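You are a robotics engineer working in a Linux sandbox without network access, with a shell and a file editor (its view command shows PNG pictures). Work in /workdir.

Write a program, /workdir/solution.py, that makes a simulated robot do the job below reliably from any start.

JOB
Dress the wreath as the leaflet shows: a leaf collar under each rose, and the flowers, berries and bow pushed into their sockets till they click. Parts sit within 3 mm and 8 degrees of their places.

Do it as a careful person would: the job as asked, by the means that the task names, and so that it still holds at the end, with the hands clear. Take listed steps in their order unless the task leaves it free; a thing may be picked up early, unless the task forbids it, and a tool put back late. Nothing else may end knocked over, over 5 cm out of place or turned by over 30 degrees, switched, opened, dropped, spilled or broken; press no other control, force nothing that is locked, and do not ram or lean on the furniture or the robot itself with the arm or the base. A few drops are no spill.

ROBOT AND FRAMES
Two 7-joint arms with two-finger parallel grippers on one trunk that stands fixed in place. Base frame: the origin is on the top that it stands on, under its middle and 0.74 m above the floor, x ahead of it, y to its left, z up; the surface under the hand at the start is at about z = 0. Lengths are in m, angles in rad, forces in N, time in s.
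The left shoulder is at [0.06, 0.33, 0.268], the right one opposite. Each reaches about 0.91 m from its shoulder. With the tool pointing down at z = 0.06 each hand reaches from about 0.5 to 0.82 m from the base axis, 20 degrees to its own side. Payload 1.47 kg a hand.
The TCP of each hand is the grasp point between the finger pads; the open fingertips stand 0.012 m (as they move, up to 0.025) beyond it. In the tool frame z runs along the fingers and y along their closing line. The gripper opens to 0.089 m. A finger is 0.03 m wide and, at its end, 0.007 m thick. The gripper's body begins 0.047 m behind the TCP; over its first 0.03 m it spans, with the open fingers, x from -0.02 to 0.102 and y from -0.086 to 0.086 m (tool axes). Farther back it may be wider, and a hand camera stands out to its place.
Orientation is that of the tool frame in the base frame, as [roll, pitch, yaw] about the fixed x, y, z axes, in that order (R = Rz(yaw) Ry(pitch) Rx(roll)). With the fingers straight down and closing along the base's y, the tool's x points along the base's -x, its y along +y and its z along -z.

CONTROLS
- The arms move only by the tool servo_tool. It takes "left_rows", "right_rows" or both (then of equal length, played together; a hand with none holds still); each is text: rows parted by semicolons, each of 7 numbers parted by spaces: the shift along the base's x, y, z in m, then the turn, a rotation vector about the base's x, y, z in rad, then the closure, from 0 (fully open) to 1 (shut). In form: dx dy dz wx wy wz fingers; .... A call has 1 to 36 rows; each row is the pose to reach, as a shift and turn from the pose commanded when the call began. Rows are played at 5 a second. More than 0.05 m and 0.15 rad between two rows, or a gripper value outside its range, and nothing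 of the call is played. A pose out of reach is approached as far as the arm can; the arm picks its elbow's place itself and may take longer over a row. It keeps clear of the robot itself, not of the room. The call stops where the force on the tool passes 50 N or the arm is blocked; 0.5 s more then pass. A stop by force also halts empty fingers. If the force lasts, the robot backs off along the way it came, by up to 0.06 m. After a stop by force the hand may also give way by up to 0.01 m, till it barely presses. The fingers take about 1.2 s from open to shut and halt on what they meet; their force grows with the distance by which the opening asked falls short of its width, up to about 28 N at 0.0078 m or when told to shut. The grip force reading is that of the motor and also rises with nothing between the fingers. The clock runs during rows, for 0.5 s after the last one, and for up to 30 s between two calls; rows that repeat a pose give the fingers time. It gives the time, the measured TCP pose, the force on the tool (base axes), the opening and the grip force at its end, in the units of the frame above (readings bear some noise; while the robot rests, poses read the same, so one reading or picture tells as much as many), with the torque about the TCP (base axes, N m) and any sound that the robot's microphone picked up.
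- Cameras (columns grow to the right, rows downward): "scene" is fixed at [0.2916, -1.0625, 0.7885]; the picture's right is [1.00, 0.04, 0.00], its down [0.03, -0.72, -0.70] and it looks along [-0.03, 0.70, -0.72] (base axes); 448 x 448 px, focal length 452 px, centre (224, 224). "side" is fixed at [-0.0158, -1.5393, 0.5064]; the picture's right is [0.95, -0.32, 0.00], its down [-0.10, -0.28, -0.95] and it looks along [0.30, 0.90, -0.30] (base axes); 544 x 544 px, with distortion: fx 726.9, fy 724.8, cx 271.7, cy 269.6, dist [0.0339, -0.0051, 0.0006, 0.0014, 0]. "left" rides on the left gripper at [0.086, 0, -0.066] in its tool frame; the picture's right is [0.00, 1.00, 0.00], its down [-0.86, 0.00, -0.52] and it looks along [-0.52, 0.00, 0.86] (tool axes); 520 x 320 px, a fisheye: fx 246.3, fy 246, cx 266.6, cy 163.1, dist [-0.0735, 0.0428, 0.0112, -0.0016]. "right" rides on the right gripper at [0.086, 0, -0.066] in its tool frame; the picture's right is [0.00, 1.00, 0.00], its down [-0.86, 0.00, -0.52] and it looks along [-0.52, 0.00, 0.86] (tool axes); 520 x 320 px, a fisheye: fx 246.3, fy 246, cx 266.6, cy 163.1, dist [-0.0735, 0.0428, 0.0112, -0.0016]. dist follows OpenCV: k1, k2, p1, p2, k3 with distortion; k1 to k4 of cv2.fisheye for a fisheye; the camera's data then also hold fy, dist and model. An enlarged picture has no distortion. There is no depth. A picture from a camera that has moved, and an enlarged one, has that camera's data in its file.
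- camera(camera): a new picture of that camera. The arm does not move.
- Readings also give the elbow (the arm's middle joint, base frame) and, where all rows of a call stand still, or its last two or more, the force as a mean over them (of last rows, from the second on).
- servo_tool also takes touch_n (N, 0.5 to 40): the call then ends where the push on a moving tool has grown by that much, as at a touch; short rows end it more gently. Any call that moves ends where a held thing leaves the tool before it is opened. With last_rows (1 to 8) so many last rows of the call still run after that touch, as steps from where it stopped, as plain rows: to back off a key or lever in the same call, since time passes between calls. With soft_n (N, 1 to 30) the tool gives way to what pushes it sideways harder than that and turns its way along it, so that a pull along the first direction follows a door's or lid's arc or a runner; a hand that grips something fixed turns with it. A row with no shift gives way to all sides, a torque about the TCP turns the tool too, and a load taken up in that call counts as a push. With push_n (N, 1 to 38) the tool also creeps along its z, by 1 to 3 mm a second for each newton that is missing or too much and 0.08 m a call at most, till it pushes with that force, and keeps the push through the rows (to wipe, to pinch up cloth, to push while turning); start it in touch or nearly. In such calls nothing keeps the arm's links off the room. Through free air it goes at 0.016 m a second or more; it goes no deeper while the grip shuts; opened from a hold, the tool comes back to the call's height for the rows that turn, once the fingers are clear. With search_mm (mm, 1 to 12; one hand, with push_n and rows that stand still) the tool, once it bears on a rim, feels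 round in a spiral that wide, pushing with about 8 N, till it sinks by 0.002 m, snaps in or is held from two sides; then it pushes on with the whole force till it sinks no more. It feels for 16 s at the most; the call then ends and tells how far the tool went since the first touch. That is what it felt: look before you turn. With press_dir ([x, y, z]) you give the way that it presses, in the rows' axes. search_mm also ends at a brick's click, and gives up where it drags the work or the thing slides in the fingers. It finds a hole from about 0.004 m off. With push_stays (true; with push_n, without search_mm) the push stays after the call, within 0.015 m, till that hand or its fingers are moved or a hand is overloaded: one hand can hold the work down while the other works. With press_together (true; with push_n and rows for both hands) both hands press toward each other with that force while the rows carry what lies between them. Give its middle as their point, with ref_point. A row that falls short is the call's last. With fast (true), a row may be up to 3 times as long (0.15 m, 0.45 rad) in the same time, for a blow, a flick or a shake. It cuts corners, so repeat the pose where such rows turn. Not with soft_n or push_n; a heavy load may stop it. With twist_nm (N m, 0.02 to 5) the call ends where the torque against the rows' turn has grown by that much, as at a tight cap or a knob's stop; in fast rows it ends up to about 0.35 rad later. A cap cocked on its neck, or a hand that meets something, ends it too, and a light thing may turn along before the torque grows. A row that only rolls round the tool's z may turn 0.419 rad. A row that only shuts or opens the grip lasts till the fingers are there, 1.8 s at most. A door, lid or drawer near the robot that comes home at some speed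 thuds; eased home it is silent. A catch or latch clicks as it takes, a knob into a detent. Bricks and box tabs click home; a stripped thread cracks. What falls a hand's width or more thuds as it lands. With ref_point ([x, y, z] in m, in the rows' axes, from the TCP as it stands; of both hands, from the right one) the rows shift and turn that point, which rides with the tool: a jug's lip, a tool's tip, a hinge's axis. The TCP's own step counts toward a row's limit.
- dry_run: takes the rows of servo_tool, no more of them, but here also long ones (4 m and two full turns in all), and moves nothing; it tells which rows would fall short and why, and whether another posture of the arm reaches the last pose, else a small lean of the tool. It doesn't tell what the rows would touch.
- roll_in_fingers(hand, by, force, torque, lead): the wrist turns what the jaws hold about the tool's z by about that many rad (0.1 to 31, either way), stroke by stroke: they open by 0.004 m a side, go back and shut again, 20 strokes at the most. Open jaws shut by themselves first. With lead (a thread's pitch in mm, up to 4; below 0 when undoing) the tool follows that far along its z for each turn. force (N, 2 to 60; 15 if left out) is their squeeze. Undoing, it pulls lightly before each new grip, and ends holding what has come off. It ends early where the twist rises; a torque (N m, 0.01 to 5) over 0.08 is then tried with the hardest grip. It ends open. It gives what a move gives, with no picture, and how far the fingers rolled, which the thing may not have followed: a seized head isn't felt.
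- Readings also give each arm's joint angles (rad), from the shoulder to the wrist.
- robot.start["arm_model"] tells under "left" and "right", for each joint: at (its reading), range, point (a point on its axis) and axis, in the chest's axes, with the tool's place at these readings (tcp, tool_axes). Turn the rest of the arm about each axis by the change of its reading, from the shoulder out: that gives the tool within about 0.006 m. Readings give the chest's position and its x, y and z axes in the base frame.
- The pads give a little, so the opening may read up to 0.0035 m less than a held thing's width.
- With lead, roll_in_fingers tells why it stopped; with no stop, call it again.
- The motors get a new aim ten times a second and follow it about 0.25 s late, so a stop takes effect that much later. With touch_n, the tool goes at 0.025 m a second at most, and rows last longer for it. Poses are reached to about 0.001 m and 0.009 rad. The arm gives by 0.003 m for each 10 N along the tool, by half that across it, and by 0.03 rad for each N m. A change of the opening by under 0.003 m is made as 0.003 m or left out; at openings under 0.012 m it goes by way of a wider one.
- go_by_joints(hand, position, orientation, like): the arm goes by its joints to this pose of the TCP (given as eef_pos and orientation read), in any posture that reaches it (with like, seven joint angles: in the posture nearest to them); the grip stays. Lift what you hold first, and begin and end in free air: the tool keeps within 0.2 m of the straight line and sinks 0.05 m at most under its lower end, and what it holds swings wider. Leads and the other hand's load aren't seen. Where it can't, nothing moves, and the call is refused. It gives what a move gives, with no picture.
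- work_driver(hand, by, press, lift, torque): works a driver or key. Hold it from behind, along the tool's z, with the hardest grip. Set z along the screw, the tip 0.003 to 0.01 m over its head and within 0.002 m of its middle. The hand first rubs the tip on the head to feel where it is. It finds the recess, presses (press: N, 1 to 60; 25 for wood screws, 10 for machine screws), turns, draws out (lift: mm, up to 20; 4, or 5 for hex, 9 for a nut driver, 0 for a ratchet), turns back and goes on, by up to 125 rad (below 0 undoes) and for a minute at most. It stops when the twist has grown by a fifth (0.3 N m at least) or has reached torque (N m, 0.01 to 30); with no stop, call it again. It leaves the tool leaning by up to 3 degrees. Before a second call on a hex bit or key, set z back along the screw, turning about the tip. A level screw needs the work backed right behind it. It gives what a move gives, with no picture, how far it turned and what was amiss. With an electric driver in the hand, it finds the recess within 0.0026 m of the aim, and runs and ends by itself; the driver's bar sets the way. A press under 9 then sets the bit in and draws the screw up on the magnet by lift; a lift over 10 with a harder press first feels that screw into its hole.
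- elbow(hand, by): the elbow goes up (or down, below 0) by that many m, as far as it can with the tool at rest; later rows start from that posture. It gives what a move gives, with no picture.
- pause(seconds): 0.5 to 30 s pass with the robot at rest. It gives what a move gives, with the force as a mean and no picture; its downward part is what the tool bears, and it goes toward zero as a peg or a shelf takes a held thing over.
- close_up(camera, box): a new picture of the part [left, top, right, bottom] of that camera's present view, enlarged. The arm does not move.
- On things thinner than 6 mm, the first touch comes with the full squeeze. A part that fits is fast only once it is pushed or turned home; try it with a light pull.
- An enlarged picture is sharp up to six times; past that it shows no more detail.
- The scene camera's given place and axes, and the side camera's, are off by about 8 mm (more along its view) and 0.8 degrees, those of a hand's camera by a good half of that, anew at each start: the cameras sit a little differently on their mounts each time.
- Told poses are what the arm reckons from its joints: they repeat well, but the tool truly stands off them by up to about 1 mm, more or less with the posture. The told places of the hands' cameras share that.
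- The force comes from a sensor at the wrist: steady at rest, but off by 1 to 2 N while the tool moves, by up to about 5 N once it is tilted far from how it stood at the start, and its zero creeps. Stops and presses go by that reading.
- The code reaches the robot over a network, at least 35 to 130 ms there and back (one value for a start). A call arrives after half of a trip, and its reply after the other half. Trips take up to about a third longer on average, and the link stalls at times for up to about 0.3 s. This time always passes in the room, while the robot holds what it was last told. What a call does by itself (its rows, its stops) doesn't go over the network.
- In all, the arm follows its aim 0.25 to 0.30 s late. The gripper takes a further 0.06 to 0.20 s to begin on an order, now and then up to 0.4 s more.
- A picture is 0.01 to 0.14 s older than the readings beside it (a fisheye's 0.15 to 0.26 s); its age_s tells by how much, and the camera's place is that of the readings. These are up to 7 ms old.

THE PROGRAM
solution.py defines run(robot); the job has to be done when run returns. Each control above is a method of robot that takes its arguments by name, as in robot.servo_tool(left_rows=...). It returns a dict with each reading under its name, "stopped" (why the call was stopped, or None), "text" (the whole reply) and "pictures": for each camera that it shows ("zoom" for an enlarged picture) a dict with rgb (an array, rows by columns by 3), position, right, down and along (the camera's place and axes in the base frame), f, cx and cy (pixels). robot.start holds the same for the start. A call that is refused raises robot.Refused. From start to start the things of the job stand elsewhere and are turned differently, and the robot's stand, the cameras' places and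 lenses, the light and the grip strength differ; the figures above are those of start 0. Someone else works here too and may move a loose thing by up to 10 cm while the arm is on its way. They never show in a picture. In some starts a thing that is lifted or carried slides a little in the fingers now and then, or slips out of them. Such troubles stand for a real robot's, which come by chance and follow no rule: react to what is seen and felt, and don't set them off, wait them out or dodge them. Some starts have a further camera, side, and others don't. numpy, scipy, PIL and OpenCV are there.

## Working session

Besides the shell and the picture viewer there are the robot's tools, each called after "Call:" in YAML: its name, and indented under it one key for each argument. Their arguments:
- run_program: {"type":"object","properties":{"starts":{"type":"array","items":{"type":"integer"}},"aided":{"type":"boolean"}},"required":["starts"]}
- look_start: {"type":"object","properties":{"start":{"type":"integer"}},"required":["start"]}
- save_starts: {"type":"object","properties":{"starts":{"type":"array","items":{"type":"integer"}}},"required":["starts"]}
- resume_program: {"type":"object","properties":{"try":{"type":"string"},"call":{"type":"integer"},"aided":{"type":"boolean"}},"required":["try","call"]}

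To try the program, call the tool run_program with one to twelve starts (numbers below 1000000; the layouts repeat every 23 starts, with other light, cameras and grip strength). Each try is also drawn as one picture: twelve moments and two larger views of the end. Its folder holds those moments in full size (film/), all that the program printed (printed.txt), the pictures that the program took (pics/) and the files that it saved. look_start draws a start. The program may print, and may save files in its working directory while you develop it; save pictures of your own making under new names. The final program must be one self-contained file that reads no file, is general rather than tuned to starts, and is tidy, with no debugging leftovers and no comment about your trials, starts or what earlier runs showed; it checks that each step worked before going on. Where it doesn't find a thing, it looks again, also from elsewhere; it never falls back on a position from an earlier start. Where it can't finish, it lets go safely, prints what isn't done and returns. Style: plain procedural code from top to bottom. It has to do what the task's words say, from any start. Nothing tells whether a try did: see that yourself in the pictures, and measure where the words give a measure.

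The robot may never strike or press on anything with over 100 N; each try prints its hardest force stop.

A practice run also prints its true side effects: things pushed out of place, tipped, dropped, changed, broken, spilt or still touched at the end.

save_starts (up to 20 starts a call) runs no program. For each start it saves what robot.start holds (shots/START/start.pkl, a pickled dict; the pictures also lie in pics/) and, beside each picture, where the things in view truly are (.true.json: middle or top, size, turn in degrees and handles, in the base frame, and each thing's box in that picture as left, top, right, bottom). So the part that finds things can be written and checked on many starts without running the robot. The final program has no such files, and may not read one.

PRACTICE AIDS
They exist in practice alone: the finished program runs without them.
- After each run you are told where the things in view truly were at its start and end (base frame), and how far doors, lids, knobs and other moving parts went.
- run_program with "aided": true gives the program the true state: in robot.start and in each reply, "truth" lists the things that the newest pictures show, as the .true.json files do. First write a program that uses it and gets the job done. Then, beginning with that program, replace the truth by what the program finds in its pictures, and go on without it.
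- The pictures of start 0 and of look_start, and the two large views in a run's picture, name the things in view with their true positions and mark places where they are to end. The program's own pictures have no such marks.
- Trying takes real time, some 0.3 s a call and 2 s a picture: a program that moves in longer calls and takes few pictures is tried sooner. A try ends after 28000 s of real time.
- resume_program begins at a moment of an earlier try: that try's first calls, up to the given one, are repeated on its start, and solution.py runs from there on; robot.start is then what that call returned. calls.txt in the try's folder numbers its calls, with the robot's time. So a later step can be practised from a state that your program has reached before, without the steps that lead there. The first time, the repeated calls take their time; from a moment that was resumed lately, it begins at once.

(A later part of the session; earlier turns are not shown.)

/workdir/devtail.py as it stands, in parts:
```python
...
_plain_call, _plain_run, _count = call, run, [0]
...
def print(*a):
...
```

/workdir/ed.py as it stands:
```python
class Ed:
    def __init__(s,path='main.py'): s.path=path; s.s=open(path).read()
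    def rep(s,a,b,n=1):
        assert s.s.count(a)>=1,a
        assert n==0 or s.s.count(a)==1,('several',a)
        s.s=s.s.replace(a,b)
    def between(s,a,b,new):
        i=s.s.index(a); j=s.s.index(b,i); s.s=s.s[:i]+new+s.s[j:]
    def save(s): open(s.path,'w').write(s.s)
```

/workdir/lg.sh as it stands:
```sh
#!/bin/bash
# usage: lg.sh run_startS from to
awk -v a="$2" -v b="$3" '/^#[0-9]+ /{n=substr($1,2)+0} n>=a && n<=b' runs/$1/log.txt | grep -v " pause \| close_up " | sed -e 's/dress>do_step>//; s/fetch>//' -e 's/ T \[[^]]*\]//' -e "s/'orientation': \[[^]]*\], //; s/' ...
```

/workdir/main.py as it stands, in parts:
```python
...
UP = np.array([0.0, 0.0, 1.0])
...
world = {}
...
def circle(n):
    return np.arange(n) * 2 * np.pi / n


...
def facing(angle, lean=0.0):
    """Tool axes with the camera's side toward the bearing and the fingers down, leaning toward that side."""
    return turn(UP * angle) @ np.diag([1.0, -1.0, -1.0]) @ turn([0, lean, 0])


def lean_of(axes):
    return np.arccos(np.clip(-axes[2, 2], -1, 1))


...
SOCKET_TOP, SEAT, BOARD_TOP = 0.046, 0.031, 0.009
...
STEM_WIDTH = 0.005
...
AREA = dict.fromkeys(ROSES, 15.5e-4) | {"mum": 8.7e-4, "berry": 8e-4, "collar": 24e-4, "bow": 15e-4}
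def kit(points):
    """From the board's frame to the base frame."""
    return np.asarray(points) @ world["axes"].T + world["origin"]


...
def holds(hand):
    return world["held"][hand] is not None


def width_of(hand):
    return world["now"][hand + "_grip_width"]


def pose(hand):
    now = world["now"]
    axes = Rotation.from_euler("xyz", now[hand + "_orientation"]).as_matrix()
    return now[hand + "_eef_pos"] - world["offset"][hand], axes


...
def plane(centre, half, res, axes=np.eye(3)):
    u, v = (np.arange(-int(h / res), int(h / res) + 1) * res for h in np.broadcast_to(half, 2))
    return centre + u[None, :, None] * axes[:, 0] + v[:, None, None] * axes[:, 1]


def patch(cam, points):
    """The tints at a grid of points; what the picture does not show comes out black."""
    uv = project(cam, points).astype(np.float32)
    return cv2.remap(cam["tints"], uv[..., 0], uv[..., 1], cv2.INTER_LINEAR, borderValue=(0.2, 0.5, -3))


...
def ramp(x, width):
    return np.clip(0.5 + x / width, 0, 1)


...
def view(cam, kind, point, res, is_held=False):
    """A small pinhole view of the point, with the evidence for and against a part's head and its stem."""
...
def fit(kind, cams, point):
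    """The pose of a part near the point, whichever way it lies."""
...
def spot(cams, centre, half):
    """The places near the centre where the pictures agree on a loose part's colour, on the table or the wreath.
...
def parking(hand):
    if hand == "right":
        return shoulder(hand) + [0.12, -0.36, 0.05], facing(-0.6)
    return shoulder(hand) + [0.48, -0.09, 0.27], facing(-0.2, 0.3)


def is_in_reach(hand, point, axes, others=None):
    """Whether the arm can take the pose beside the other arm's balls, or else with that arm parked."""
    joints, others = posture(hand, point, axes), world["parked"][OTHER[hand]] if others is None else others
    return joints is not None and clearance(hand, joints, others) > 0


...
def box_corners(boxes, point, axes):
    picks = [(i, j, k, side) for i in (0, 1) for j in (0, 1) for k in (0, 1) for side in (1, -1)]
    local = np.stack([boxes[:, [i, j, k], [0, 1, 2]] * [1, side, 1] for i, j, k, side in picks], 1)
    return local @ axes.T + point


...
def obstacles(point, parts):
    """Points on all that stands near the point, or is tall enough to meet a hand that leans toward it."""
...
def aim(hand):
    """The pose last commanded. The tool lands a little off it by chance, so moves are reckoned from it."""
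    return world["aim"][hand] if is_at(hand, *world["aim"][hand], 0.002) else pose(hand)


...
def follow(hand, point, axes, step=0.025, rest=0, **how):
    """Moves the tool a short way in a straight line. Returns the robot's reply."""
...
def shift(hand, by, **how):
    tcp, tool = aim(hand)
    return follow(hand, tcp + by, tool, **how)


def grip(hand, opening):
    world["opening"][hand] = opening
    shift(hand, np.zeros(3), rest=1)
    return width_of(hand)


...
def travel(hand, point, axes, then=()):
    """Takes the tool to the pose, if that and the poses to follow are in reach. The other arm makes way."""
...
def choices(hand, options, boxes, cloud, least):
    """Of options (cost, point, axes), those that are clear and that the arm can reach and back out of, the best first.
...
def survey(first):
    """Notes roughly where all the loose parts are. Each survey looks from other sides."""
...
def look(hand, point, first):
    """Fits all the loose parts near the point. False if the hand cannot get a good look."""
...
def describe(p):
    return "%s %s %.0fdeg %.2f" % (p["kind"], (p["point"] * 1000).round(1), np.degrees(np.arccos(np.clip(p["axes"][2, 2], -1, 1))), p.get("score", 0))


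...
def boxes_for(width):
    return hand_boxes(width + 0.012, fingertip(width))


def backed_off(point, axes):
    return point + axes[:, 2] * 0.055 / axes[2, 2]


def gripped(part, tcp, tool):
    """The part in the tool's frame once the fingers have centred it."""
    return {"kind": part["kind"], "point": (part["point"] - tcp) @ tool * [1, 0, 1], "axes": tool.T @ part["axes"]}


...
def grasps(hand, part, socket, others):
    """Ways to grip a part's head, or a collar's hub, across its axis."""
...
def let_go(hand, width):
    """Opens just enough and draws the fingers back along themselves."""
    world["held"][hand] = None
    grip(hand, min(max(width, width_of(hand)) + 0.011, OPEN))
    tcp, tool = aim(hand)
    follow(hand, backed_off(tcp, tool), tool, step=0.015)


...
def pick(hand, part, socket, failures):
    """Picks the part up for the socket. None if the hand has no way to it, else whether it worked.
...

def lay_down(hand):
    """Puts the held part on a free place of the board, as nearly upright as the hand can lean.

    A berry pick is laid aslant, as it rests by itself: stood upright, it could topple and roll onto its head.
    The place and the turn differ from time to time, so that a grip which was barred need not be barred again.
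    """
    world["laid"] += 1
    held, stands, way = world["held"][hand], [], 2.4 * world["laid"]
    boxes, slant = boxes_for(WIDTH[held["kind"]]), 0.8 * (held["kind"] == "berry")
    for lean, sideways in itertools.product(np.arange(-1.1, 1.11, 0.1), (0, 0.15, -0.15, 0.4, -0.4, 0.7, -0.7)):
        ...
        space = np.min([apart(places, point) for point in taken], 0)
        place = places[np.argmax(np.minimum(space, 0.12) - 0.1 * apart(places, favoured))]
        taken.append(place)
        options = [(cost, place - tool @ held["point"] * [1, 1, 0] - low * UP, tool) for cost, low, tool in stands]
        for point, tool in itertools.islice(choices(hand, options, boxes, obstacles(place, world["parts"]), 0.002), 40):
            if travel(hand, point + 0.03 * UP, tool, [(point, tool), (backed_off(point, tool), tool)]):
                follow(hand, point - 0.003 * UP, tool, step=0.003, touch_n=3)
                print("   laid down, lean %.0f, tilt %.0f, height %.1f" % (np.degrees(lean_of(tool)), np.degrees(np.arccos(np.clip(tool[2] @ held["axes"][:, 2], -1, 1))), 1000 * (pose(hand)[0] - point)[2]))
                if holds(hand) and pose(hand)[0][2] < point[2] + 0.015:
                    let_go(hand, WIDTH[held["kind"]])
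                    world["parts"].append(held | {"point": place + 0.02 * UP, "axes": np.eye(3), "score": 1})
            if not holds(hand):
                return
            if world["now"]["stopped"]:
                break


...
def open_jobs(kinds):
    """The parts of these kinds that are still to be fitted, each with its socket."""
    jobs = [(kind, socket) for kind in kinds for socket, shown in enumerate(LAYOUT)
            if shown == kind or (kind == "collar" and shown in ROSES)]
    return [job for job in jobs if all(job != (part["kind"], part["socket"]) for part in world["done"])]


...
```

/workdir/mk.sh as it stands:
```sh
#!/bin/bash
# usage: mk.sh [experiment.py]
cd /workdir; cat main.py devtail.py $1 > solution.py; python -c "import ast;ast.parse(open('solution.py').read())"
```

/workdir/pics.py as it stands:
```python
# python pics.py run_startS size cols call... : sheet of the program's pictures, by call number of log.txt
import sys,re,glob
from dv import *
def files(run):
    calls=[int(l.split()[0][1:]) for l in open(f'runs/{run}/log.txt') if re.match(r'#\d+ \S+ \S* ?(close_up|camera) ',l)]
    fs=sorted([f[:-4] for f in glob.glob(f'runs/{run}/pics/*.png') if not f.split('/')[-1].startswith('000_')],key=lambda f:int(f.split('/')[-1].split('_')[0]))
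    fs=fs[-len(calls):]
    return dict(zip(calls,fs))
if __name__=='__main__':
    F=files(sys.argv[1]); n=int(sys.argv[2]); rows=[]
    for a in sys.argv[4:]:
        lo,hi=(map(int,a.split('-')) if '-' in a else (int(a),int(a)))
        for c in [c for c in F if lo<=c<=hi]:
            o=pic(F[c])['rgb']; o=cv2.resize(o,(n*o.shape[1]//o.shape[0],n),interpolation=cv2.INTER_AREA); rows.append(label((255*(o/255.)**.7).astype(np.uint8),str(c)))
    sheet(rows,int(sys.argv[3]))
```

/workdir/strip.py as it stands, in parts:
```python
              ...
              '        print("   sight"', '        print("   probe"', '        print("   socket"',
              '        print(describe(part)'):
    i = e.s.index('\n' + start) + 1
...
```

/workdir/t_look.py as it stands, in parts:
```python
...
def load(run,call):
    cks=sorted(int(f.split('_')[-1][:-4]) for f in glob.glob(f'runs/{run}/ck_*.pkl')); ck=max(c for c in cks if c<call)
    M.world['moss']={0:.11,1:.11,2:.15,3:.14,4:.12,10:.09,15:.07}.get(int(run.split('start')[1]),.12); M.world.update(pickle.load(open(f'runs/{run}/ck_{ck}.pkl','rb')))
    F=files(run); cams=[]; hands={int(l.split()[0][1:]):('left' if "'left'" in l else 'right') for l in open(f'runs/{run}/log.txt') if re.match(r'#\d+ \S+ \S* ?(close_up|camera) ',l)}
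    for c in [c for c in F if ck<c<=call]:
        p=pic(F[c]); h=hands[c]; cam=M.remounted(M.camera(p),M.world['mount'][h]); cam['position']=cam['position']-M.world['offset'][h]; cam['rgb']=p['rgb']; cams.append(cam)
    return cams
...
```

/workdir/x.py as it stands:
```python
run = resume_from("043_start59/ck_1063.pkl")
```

View /workdir/v/m.png

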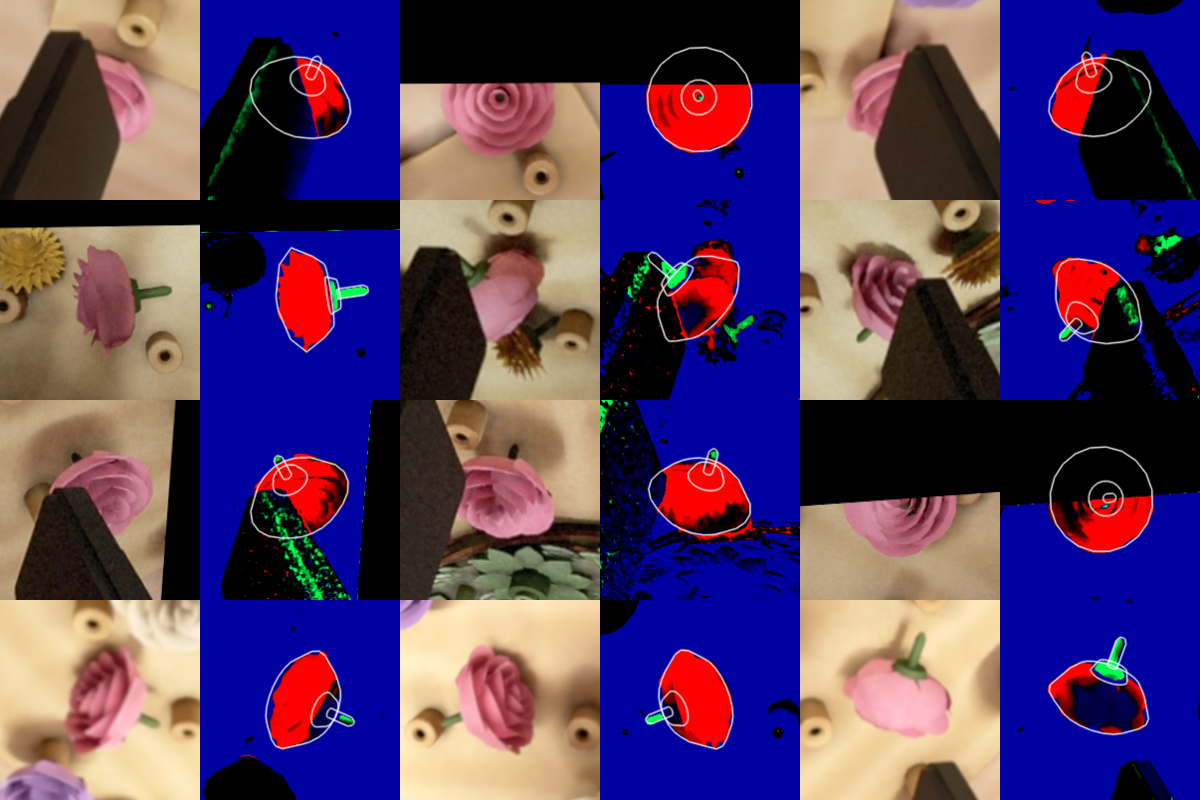

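```bash
cd /workdir && sed -n '159,175p' runs/047_start71/out.txt | cut -c1-200; python - <<'EOF'
from t_look import *
cams=load('047_start68',460); p=np.array([.4011,-.5327,.0318])
for cam in cams:
    v=M.view(cam,'pink',p,.0005); t=v['tints']; n=len(t)//2
    print('centre',t[n-8:n+8,n-8:n+8].mean((0,1)),'corner',t[5:20,5:20].mean((0,1)))
v=M.patch(cams[2],M.plane(np.array([.53,-.55,0]),.01,.002)); print('table',v.mean((0,1)))
EOF
python t_look.py 047_start71:620:cream:345:-593:34 047_start71:718:cream:345:-593:34
```

```text
#610    check 1.24 [1.5 0.5 0. ]
#620    look right ['cream [ 490.3 -683.3   39.5] 12deg 0.49']
#623    grasp lean 12 askew 0 room 13.6
#626    check 1.04 [-0.5 -2.   0. ]
#627    reached [ 0.4 -0.1 -0.2]
#628    width 0.0473 [-0.7, -0.7, 0.6]
#649    measured cream moved [-1.8 -0.7 -3. ] turned [ -0. -12.   0.] contrast [0.65 0.84 0.78] aside [0.   0.25]
#652    socket 6 lean 12
#653    probe 4 height -0.3 False
#654    probe 11 height -6.0 False
#655    probe 17 height -7.1 True
#657 cream in socket 6 at 1010 s
#657 cream [ 344.5 -594.1   33.6] 83deg 0.52 0
#661    sight 8 [0.5 0.9 0. ]
#663    check 1.29 [ 0.  -1.3  0. ]
#673    look right ['berry [ 307.  -502.6   36.5] 1deg 0.95', 'berry [ 323.5 -665.2   29.9] 31deg 0.52', 'pink [ 327.4 -668.7   29.6] 49deg 0.41', 'berry [ 340.4 -546.6   24.3] 179deg 1.38', 'cream [ 
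#676    grasp lean 34 askew 50 room 5.0
centre [-0.5532  0.5249 -0.3235] corner [0.0423 0.0056 0.1301]
centre [-0.8744  0.5837 -0.813 ] corner [-0.1854  0.8193 -0.3189]
centre [-0.2246  0.4619  0.166 ] corner [-0.0617 -0.0746 -0.1466]
table [0.0032 0.1217 0.0949]
cream [ 347.6 -594.5   32.3] 88deg 0.22
cream [ 339. -600.   38.] 54deg 0.00
```

View /workdir/v/m.png

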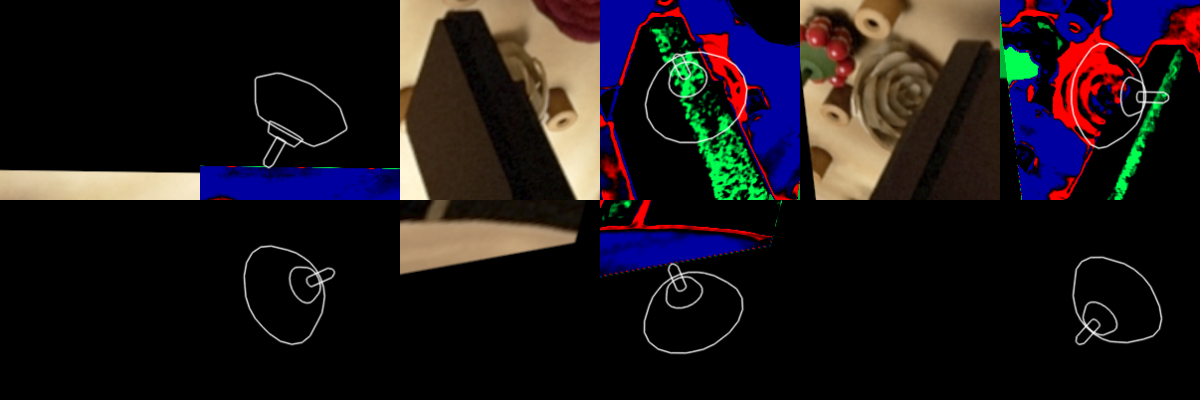

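```bash
cd /workdir && grep "^#718 " runs/047_start71/out.txt | cut -c1-150; python t_look.py 047_start71:620:cream:490:-683:39 047_start71:673:cream:345:-593:34 047_start71:718:cream:$(grep "^#718  *look" runs/047_start71/out.txt | sed "s/.*'cream \[ *//; s/\].*//" | awk '{print $1":"$2":"$3}')
```

```text
#718    look right ['cream [307.9  69.9  43.5] 2deg 0.56']
cream [ 490.5 -683.    39. ] 17deg 0.49
cream [ 345.8 -591.1   34.2] 83deg 0.57
cream [307.8  69.9  43.5] 2deg 0.56
```

View /workdir/v/m.png

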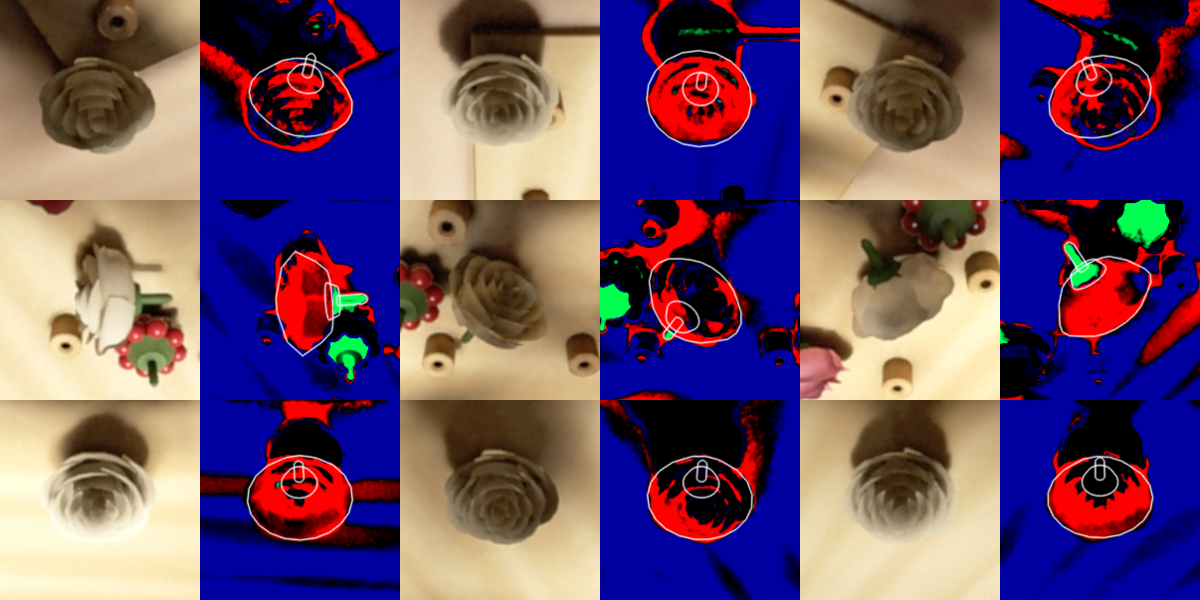

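```bash
cd /workdir && python - <<'EOF'
from ed import Ed
e=Ed()
e.rep('''    fitted = [fit(part["kind"], cams, part["point"]) for part in spot(cams, point, 0.12)]
    found = []
    for part in sorted(fitted, key=lambda part: -part["score"]):
''','''    guesses = spot(cams, point, 0.12)
    guesses += [part | {"kind": "pink"} for part in guesses if part["kind"] == "berry" and open_jobs(["pink"])]
    fitted, found = [fit(part["kind"], cams, part["point"]) for part in guesses], []
    for part in sorted(fitted, key=lambda part: -part["score"] * np.sqrt(AREA[part["kind"]])):
''')
e.rep('''    """Fits all the loose parts near the point. False if the hand cannot get a good look."""''',
'''    """Fits all the loose parts near the point. False if the hand cannot get a good look.

    Where two outlines fit at one place, the larger has the advantage.
    """''')
e.rep('''    plain = ramp(light + 1.5, 0.3) * np.clip(1 - sum(c.values()), 0, 1)

    beige''','''    pale_pink = ramp(b - 0.3, 0.1) * ramp(-a - 0.1, 0.1)
    plain = ramp(light + 1.5, 0.3) * np.clip(1 - sum(c.values()) - pale_pink, 0, 1)
    beige''')
e.save()
EOF
python t_look.py 047_start68:460:pink:401:-532:32 047_start71:799:pink:327:-669:34; echo 'run = resume_from("047_start71/ck_789.pkl")' > x.py; ls runs/047_start71/ck_7* ; python su.py 047_start62 047_start67 047_start68 047_start70 047_start72 | cut -c1-170
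```

```text
pink [ 400.9 -533.    32.1] 85deg 0.53
pink [ 326.7 -668.8   29.8] 50deg 0.86
runs/047_start71/ck_709.pkl
runs/047_start71/ck_788.pkl
== 047_start62
#616 berry [ 304 -441 34 ] 0deg 0.89 0 | Lri G 9/10/11.7 lost the berry [0.406 0.145 0.139] Lri
#655 berry [361 84 25] 135deg 1.24 0 | Lri G 25/110/8.4 laid down, lean 63, tilt 47, -3.2
#952 bow [ 177 -501 38] 23deg 1.38 0 | Lri G 36/30/13.8 lost the bow [ 0.186 -0.512 0.172] Lri
#990 bow [ 93 -528 6] 177deg 1.60 0 | Lri G 37/140/14.5 laid down, lean 63, tilt 77, 2.8
#1023 bow [289 9 29] 0deg 1.00 0 | Lri
#1078 bow [339 -3 15] 177deg 1.67 0 | Lri G 37/140/20.2 laid down, lean 63, tilt 77, 2.9
#1111 bow [349 69 29] 0deg 1.00 0 | Lri
#1127 bow [399 99 14] 178deg 1.84 0 | Lri G 39/140/19.3 laid down, lean 63, tilt 77, 1.5
#1159 bow [309 29 29] 0deg 1.00 1 | Lri
#1174 bow [228 59 15] 176deg 1.65 0 | Lri G 37/140/22.7 lost the bow [0.305 0.042 0.066] laid down, lean 63, tilt 77, 16.1 Lri
#1213 bow [392 15 15 ] 177deg 1.88 0 | Lri G 38/140/16.6 laid down, lean 63, tilt 77, 3.6
== 047_start67
#483 purple [ 464 -489 46 ] 2deg 0.95 0 | Lri G 19/20/22.2 M[-0.2 0. 1. ][0 1 0]c0.67 lost the purple [ 0.439 -0.045 0.154] socket 2 lean 19 Lri
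#586 purple [ 361 -676 43] 1deg 0.92 0 | Lri G 1/0/14.8 lost the purple [0.407 0.146 0.143] Lri
#634 purple [363 57 19] 179deg 1.23 0 | Lri G 31/150/2.8 laid down, lean 57, tilt 93, -1.2
#712 berry [ 361 -581 36] 1deg 0.87 0 | Lri G 9/10/8.7 M[ 1.2 -0.4 0.8][-2 -2 0]c0.11 laid down, lean 23, tilt 33, 2.5
#840 mum [468 -69 37] 8deg 1.02 0 | Lri G 21/30/12.7 lost the mum [0.407 0.145 0.137] Lri
#921 mum [397 202 22] 144deg 1.32 0 | Lri G 33/110/5.5 laid down, lean 63, tilt 47, -2.6
== 047_start68
#169 collar [506 78 12 ] 0deg 0.79 0 | Lri G 0/0/5.7 no grip 0.0
#192 collar [220 151 12 ] 0deg 0.78 0 | Lri G 0/0/5.6 socket 6 lean 0 p4:14.5 p4:15.6 p4:14.6 p4:-0.3 collar in socket 6 at 372 s Lri
#360 collar [505 76 18] 0deg 1.22 1 | Lri
#499 pink [ 490 -584 34 ] 0deg 0.86 0 | Lri G 3/0/13.2 lost the pink [0.407 0.147 0.144] Lri
#752 pink [ 400 -533 32 ] 85deg 0.57 0 | Lri G 31/50/10.5 M[-0.7 -0.1 2.8][-0 9 -0]c0.45 laid down, lean 34, tilt 24, -0.7
#977 mum [191 -70 36] 7deg 1.07 0 | Lri G 24/30/12.2 M[-1.2 -0.1 -0.9][-0 -3 0]c0.42 socket 1 lean 27 p4:15.5 p4:18.8 p4:18.2 p4:5.3 p11:3.4! mum in socket 1 at 1568 s
#1023 mum [472 -70 34 ] 0deg 0.89 0 | Lri G 7/0/16.2 M[ 1.2 -0.1 -0.8][ 0 -8 0]c0.50 socket 5 lean 8 p4:12.6 p10:12.6 p4:15.7 p4:14.5 p4:12.4 p10:0.9 p11:-0.3! mum in soc
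#1112 mum [ 164 -458 34 ] 0deg 0.88 0 | Lri G 16/20/12.7 M[-0. 0.1 -0.5][-7 -4 2]c0.65 socket 13 lean 18 p4:13.0 p4:14.7 p4:14.9 p4:10.8 p10:1.0 p11:-0.4! mum in socket 1
#1162 bow [ 217 -549 42] 1deg 1.69 0 | Lri G 0/0/13.0 laid down, lean 0, tilt 0, -0.4
#1194 bow [330 10 29] 0deg 1.00 0 | Lri G 37/30/13.1 M[-1.3 0.3 -1.4][-2 3 2]c0.58 socket 0 lean 27 p4:14.1 p4:15.5 p4:1.2 p11:-0.1! bow in socket 0 at 1952 s The wreath 
== 047_start70
#255 pink [ 434 -439 34 ] 0deg 0.82 0 | Lri G 2/0/13.1 lost the pink [0.455 0.196 0.143] Lri
#571 pink [383 191 32] 82deg 0.49 0 | Lri G 32/50/6.8 M[0.8 0.1 1.1][-0 4 0]c0.73 laid down, lean 40, tilt 14, -0.9
#875 mum [ 519 -360 35] 9deg 1.09 0 | Lri G 1/0/16.8 lost the mum [0.456 0.195 0.138] Lri
#959 mum [ 359 -406 34] 4deg 1.06 0 | Lri G 4/0/12.5 lost the mum [0.456 0.196 0.136] Lri
#1001 mum [455 238 29] 73deg 0.94 0 | Lri G 3/70/8.6 laid down, lean 63, tilt 7, -0.1
#1074 bow [ 206 -415 34 ] 0deg 0.72 0 | Lri G 25/50/15.0 laid down, lean 52, tilt 2, 0.5
== 047_start72
#63 collar [366 40 12 ] 0deg 0.83 0 | Lri G 11/11/6.5 no grip 0.0
#120 collar [507 49 12 ] 0deg 0.74 0 | Lri G 3/11/7.5 socket 4 lean 12 p4:14.2 p4:14.7 p4:13.9 p4:14.9 p4:13.8 p4:14.2 p4:15.8 laid down, lean 6, tilt 6, -1.8
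#278 collar [365 39 19] 0deg 1.22 1 | Lri
#669 berry [ 323 -475 24] 134deg 1.35 0 | Lri G 37/100/1.7 laid down, lean 57, tilt 43, -2.0
#745 berry [ 241 -556 25] 134deg 1.26 0 | Lri G 35/100/7.0 laid down, lean 57, tilt 43, -2.4
#1031 bow [ 176 -536 36] 30deg 0.61 0 | Lri G 25/10/13.6 laid down, lean 11, tilt 1, -0.6
```

```bash
cd /workdir && cat > t_bw.py <<'EOF'
from t_look import *
from scipy.spatial.transform import Rotation
for f in sorted(glob.glob('runs/03[79]*/out.txt')+glob.glob('runs/04[37]*/out.txt')):
    run=f.split('/')[1]; L=open(f).read().split('\n'); log=open(f'runs/{run}/log.txt').read()
    def tool(call):
        while True:
            m=re.search(r'#%d [^\n]*servo_tool[^\n]*\n    right pos (\[[^]]*\]) rpy (\[[^]]*\])'%call,log)
            if m: return Rotation.from_euler('xyz',eval(m.group(2))).as_matrix()
            call-=1
    for i,l in enumerate(L):
        m=re.search(r"look right.*'bow \[([^]]*)\] (\d+)deg",l)
        if m and int(m.group(2))>60 and 'grasp' in L[i+1]:
            n=lambda s:int(s.split()[0][1:]); rest=L[i+1:i+9]
            w=[x for x in rest if 'width' in x]; d=[x for x in rest if 'laid down' in x]
            if not(w and d): continue
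            cams=load(run,n(l)); part=M.fit('bow',cams,np.array(m.group(1).split(),float)/1000)
            R=tool(n(d[0]))@tool(n(w[0])).T@part['axes']
            nxt=[re.search(r"'bow \[([^]]*)\] (\d+)deg ([01]\.\d+)",x) for x in L[i+2:]]; nxt=[x for x in nxt if x][:1]
            print(run,n(l),d[0].split('laid down')[1],'| down side at %.0f deg'%np.degrees(np.arctan2(-R[2,1],-R[2,0])),'->',nxt and nxt[0].group(0),flush=True)
EOF
python t_bw.py; ./lg.sh 047_start62 1106 1111 250
```

```text
037_start36 1054 , lean 46, tilt 54, height 2.3 | down side at -15 deg -> 'bow [351.9  -5.7  31.1] 46deg 0.92
039_start42 1181 , lean 63, tilt 67, height 3.1 | down side at -0 deg -> 'bow [303.6  21.6  36.9] 23deg 1.36
039_start43 1583 , lean 63, tilt 77, height 1.0 | down side at 0 deg -> []
047_start62 1004 , lean 63, tilt 77, height 2.8 | down side at 0 deg -> 'bow [340.2  -2.8  14.6] 178deg 1.82
047_start62 1091 , lean 63, tilt 77, height 2.9 | down side at -0 deg -> 'bow [399.3  99.   14.5] 178deg 1.84
047_start62 1141 , lean 63, tilt 77, height 1.5 | down side at 59 deg -> 'bow [228.9  59.9  15.4] 176deg 1.65
047_start62 1186 , lean 63, tilt 77, height 16.1 | down side at 0 deg -> 'bow [392.8  15.4  15. ] 177deg 1.88
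047_start62 1227 , lean 63, tilt 77, height 3.6 | down side at 0 deg -> 'bow [298.8  51.8  38.3] 22deg 1.43
#1106 1784.2 dress>lay_down>travel>go go_by_joints {'right', [0.31, 0.047, 0.131], 'like': [1.184, -0.051, 0.0, 2.679, -2.191, 0.736, 2.677]}
    right pos [0.3091, 0.0476, 0.1306] rpy [-3.14, -1.101, 0.522] F [0.9, -1.0, 0.7] w 0.0033 q [1.15, -0.051, 0.038, 2.679, -2.187, 0.738, 2.677]
#1107 1784.2 dress>lay_down>travel dry_run {'right': '3 rows, last -0.09358 -0.05403 -0.02582 0 0 0 1.00000'}
#1108 1787.2 dress>lay_down>travel servo_tool {'right': '12 rows, last 0 0 -0.05082 0 0 0 1.00000', 'touch_n': 6}
    right pos [0.3092, 0.0471, 0.0802] rpy [3.141, -1.101, 0.524] F [1.3, -0.9, 0.6] w 0.0033 q [1.154, 0.134, 0.061, 2.656, -2.281, 0.853, 2.838]
#1109 1790.3 dress>lay_down servo_tool {'right': '12 rows, last 0 0 -0.03300 0 0 0 1.00000', 'touch_n': 3}
    right pos [0.3101, 0.0472, 0.0526] rpy [3.141, -1.101, 0.524] F [1.0, -0.9, 0.6] w 0.0033 q [1.15, 0.241, 0.073, 2.634, -2.321, 0.918, 2.909]
    | stopped in row 12 (right hand): the force on the tool changed by as much as was asked; the commanded pose now lies on the row's line, as far along as the tool got
  >>>    laid down, lean 63, tilt 77, height 2.9
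#1110 1791.7 dress>lay_down>let_go>grip>shift servo_tool {'right': '2 rows, last 0 0 0 0 0 0 0.67342'}
    right pos [0.3101, 0.0472, 0.0526] rpy [3.141, -1.101, 0.524] F [1.0, -0.7, 0.8] w 0.0288 q [1.15, 0.241, 0.073, 2.634, -2.321, 0.918, 2.909]
#1111 1794.2 dress>lay_down>let_go servo_tool {'right': '9 rows, last -0.09358 -0.05403 0.05500 0 0 0 0.67342'}
    right pos [0.2152, -0.0067, 0.1074] rpy [3.14, -1.099, 0.525] F [1.2, -0.9, 0.7] w 0.0288 q [1.293, -0.194, 0.241, 2.925, -1.895, 0.881, 2.728]
  >>> bow [349.   69.9  29.2] 0deg 1.00 0
```

```bash
cd /workdir && python - <<'EOF'
from ed import Ed
e=Ed()
e.rep('''                if holds(hand) and pose(hand)[0][2] < point[2] + 0.015:
                    let_go(''','''                if holds(hand) and pose(hand)[0][2] < point[2] + 0.015:
                    if width_of(hand) < 2 * STEM_WIDTH:
                        swivel(hand, tool @ held["axes"][:, 2])
                    let_go(''')
e.rep('''def lay_down(hand):
''','''def swivel(hand, axis):
    """Eases the stem of a bow that stands on edge back and down, so that it will not fall on its head again."""
    lowest = box_corners(boxes_for(STEM_WIDTH), *pose(hand))[..., 2].min()
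    depth = np.clip(lowest - BOARD_TOP - 0.003, 0, 0.012)
    shift(hand, -depth * (UP + axis * [1, 1, 0]), step=0.002, touch_n=8)
    print("   swivelled", depth, world["now"]["stopped"], world["now"][hand + "_ft_force"], width_of(hand))


def lay_down(hand):
''')
e.save()
e=Ed('strip.py')
e.rep("""'        print(describe(part)'):""","""'        print(describe(part)', '    print("   swivelled"'):""")
e.save()
EOF
ls runs/047_start62/ck_* | tail -12 | tr '\n' ' '
cat > x.py <<'EOF'


def run(robot):
    world.update(_pickle.load(open("/workdir/runs/047_start62/ck_1082.pkl", "rb")), robot=robot)
    world["now"].update(robot.start)
    _count[0] = 1082
    plain_swivel, where = swivel, np.array([0.339, -0.003, 0.015])
    for n in range(9):
        look("right", where, 0.2 * n)
        bows = [p for p in world["parts"] if p["kind"] == "bow"]
        if not bows:
            survey(0)
            where = [p for p in world["parts"] if p["kind"] == "bow"][0]["point"]
            continue
        part = bows[0]
        print("   !!! trial", n, describe(part))
        if part["axes"][2, 2] < 0.5:
            pick("right", part, 0, 0.001)
            if holds("right"):
                lay_down("right")
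        else:
            # turn it over again: grip with the camera under, release well tipped
            others = [p for p in world["parts"] if p is not part]
            options = [(abs(lean_of(t) - 0.6) + abs(t[2, 1]), p, t) for _, p, t in grasps("right", part, 0, others) if t[2, 0] < -0.4]
            for point, axes in itertools.islice(choices("right", options, boxes_for(0.018), obstacles(part["point"], others), 0.001), 25):
                if travel("right", backed_off(point, axes), axes, [(point, axes)]):
                    break
            grip("right", 0.03)
            follow("right", point, axes, step=0.005, touch_n=4)
            grip("right", 0.0)
            world["held"]["right"] = held = gripped(part, *pose("right"))
            world["parts"] = others
            shift("right", 0.03 * UP, step=0.008)
            place = kit([0, 0.29, 0.075])
            for a in 2.4 * n + circle(12):
                tool = facing(a, 1.1)
                if is_in_reach("right", place, tool) and travel("right", place, tool):
                    break
            world["held"]["right"] = None
            grip("right", 0.06)
            follow("right", backed_off(*aim("right")), aim("right")[1])
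        where = kit([0, 0.29, 0.02])
    travel("right", *parking("right"))
EOF
./mk.sh x.py
```

```text
runs/047_start62/ck_644.pkl runs/047_start62/ck_659.pkl runs/047_start62/ck_68.pkl runs/047_start62/ck_696.pkl runs/047_start62/ck_740.pkl runs/047_start62/ck_783.pkl runs/047_start62/ck_829.pkl runs/047_start62/ck_872.pkl runs/047_start62/ck_915.pkl runs/047_start62/ck_957.pkl runs/047_start62/ck_979.pkl runs/047_start62/ck_994.pkl 
```

```bash
cd /workdir && ls && cat x.py && ls runs/047_start62/ck_1* && wc -l main.py final.py devtail.py && cat mk.sh strip.py
```

```text
__pycache__
bowcrop.py
cal0.py
cal_left.npy
cal_right.npy
caldata.py
colstat.py
cream.py
data
devtail.py
dv.py
e1.py
e2.py
e3.py
e_pause.py
ed.py
exp_drop.py
final.py
final_a.py
lg.sh
lib.py
main.py
main_dev.py
mk.sh
mont.py
old_main1.py
old_main10.py
old_main2.py
old_main3.py
old_main4.py
old_main5.py
old_main6.py
old_main7.py
old_main8_rimgrip.py
old_main9.py
pics
pics.py
r1.txt
r2.txt
runs
see.py
shots
solution.py
start0
strip.py
su.py
t_38.py
t_59.py
t_bw.py
t_c10.py
t_cream.py
t_cream2.py
t_cream3.py
t_cu.py
t_d2.py
t_d3.py
t_d4.py
t_drop.py
t_end.py
t_ev.py
t_fing.py
t_fit.py
t_fs2.py
t_ik.py
t_ins.py
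t_land.py
t_lay.py
t_ld.py
t_lda.py
t_leaf.py
t_look.py
t_lv.py
t_lv2.py
t_moss.py
t_off.py
t_pb.py
t_pb2.py
t_plan.py
t_reg.py
t_rel.py
t_ring.py
t_route.py
t_serve.py
t_serve2.py
t_serve3.py
t_shape.py
t_spot.py
t_st.py
t_stem.py
t_up.py
t_when.py
tab.py
tidy.py
tidy_once.py
v
x.py
x_j.py
x_room.py


def run(robot):
    world.update(_pickle.load(open("/workdir/runs/047_start62/ck_1082.pkl", "rb")), robot=robot)
    world["now"].update(robot.start)
    _count[0] = 1082
    plain_swivel, where = swivel, np.array([0.339, -0.003, 0.015])
    for n in range(9):
        look("right", where, 0.2 * n)
        bows = [p for p in world["parts"] if p["kind"] == "bow"]
        if not bows:
            survey(0)
            where = [p for p in world["parts"] if p["kind"] == "bow"][0]["point"]
            continue
        part = bows[0]
        print("   !!! trial", n, describe(part))
        if part["axes"][2, 2] < 0.5:
            pick("right", part, 0, 0.001)
            if holds("right"):
                lay_down("right")
        else:
            # turn it over again: grip with the camera under, release well tipped
            others = [p for p in world["parts"] if p is not part]
            options = [(abs(lean_of(t) - 0.6) + abs(t[2, 1]), p, t) for _, p, t in grasps("right", part, 0, others) if t[2, 0] < -0.4]
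            for point, axes in itertools.islice(choices("right", options, boxes_for(0.018), obstacles(part["point"], others), 0.001), 25):
                if travel("right", backed_off(point, axes), axes, [(point, axes)]):
                    break
            grip("right", 0.03)
            follow("right", point, axes, step=0.005, touch_n=4)
            grip("right", 0.0)
            world["held"]["right"] = held = gripped(part, *pose("right"))
            world["parts"] = others
            shift("right", 0.03 * UP, step=0.008)
            place = kit([0, 0.29, 0.075])
            for a in 2.4 * n + circle(12):
                tool = facing(a, 1.1)
                if is_in_reach("right", place, tool) and travel("right", place, tool):
                    break
            world["held"]["right"] = None
            grip("right", 0.06)
            follow("right", backed_off(*aim("right")), aim("right")[1])
        where = kit([0, 0.29, 0.02])
    travel("right", *parking("right"))
runs/047_start62/ck_101.pkl
runs/047_start62/ck_1029.pkl
runs/047_start62/ck_1042.pkl
runs/047_start62/ck_1082.pkl
runs/047_start62/ck_1116.pkl
runs/047_start62/ck_1131.pkl
runs/047_start62/ck_1164.pkl
runs/047_start62/ck_1177.pkl
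runs/047_start62/ck_1202.pkl
runs/047_start62/ck_1217.pkl
runs/047_start62/ck_1252.pkl
runs/047_start62/ck_133.pkl
runs/047_start62/ck_165.pkl
runs/047_start62/ck_178.pkl
  1489 main.py
  1438 final.py
   107 devtail.py
  3034 total
#!/bin/bash
# usage: mk.sh [experiment.py]
cd /workdir; cat main.py devtail.py $1 > solution.py; python -c "import ast;ast.parse(open('solution.py').read())"
import shutil; shutil.copy('main.py','final.py')
from ed import Ed
e = Ed('final.py')

# prints
e.rep('''            print("   lost the", held["kind"], pose(hand)[0].round(3))
''', '''            print(f"The {held['kind']} slipped out of the {hand} hand.")
''')
e.rep('''        except world["robot"].Refused as e:
            print("   refused", hand, tcp.round(3), joints.round(2), e)
''', '''        except world["robot"].Refused:
''')
for start in ('    print("   calibrated"', '    print("   leaflet"', '    print("   survey"', '    print("   look"',
              '    print("   heavy"', '    print("   check"', '    print("   grasp lean', '    print("   reached"',
              '        print("   no grip"', '    print("   width"', '                print("   laid down',
              '        print("   sight"', '        print("   probe"', '        print("   socket"',
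              '        print(describe(part)', '    print("   swivelled"'):
    i = e.s.index('\n' + start) + 1
    e.s = e.s[:i] + e.s[e.s.index('\n', i) + 1:]
e.between('    print("   measured"', '    return {"kind": kind, "point": point, "axes": axes} if min', '')
e.between('def describe(p):', '# ---------------------------------------------------------------- picking up', '')
e.rep('''    print("   settled", grip(hand, 0.0))
''', '''    grip(hand, 0.0)
''')
e.rep('''            print("%s in socket %d at %.0f s" % (kind, socket, world["now"]["clock"]))
''', '')

e.save()
```

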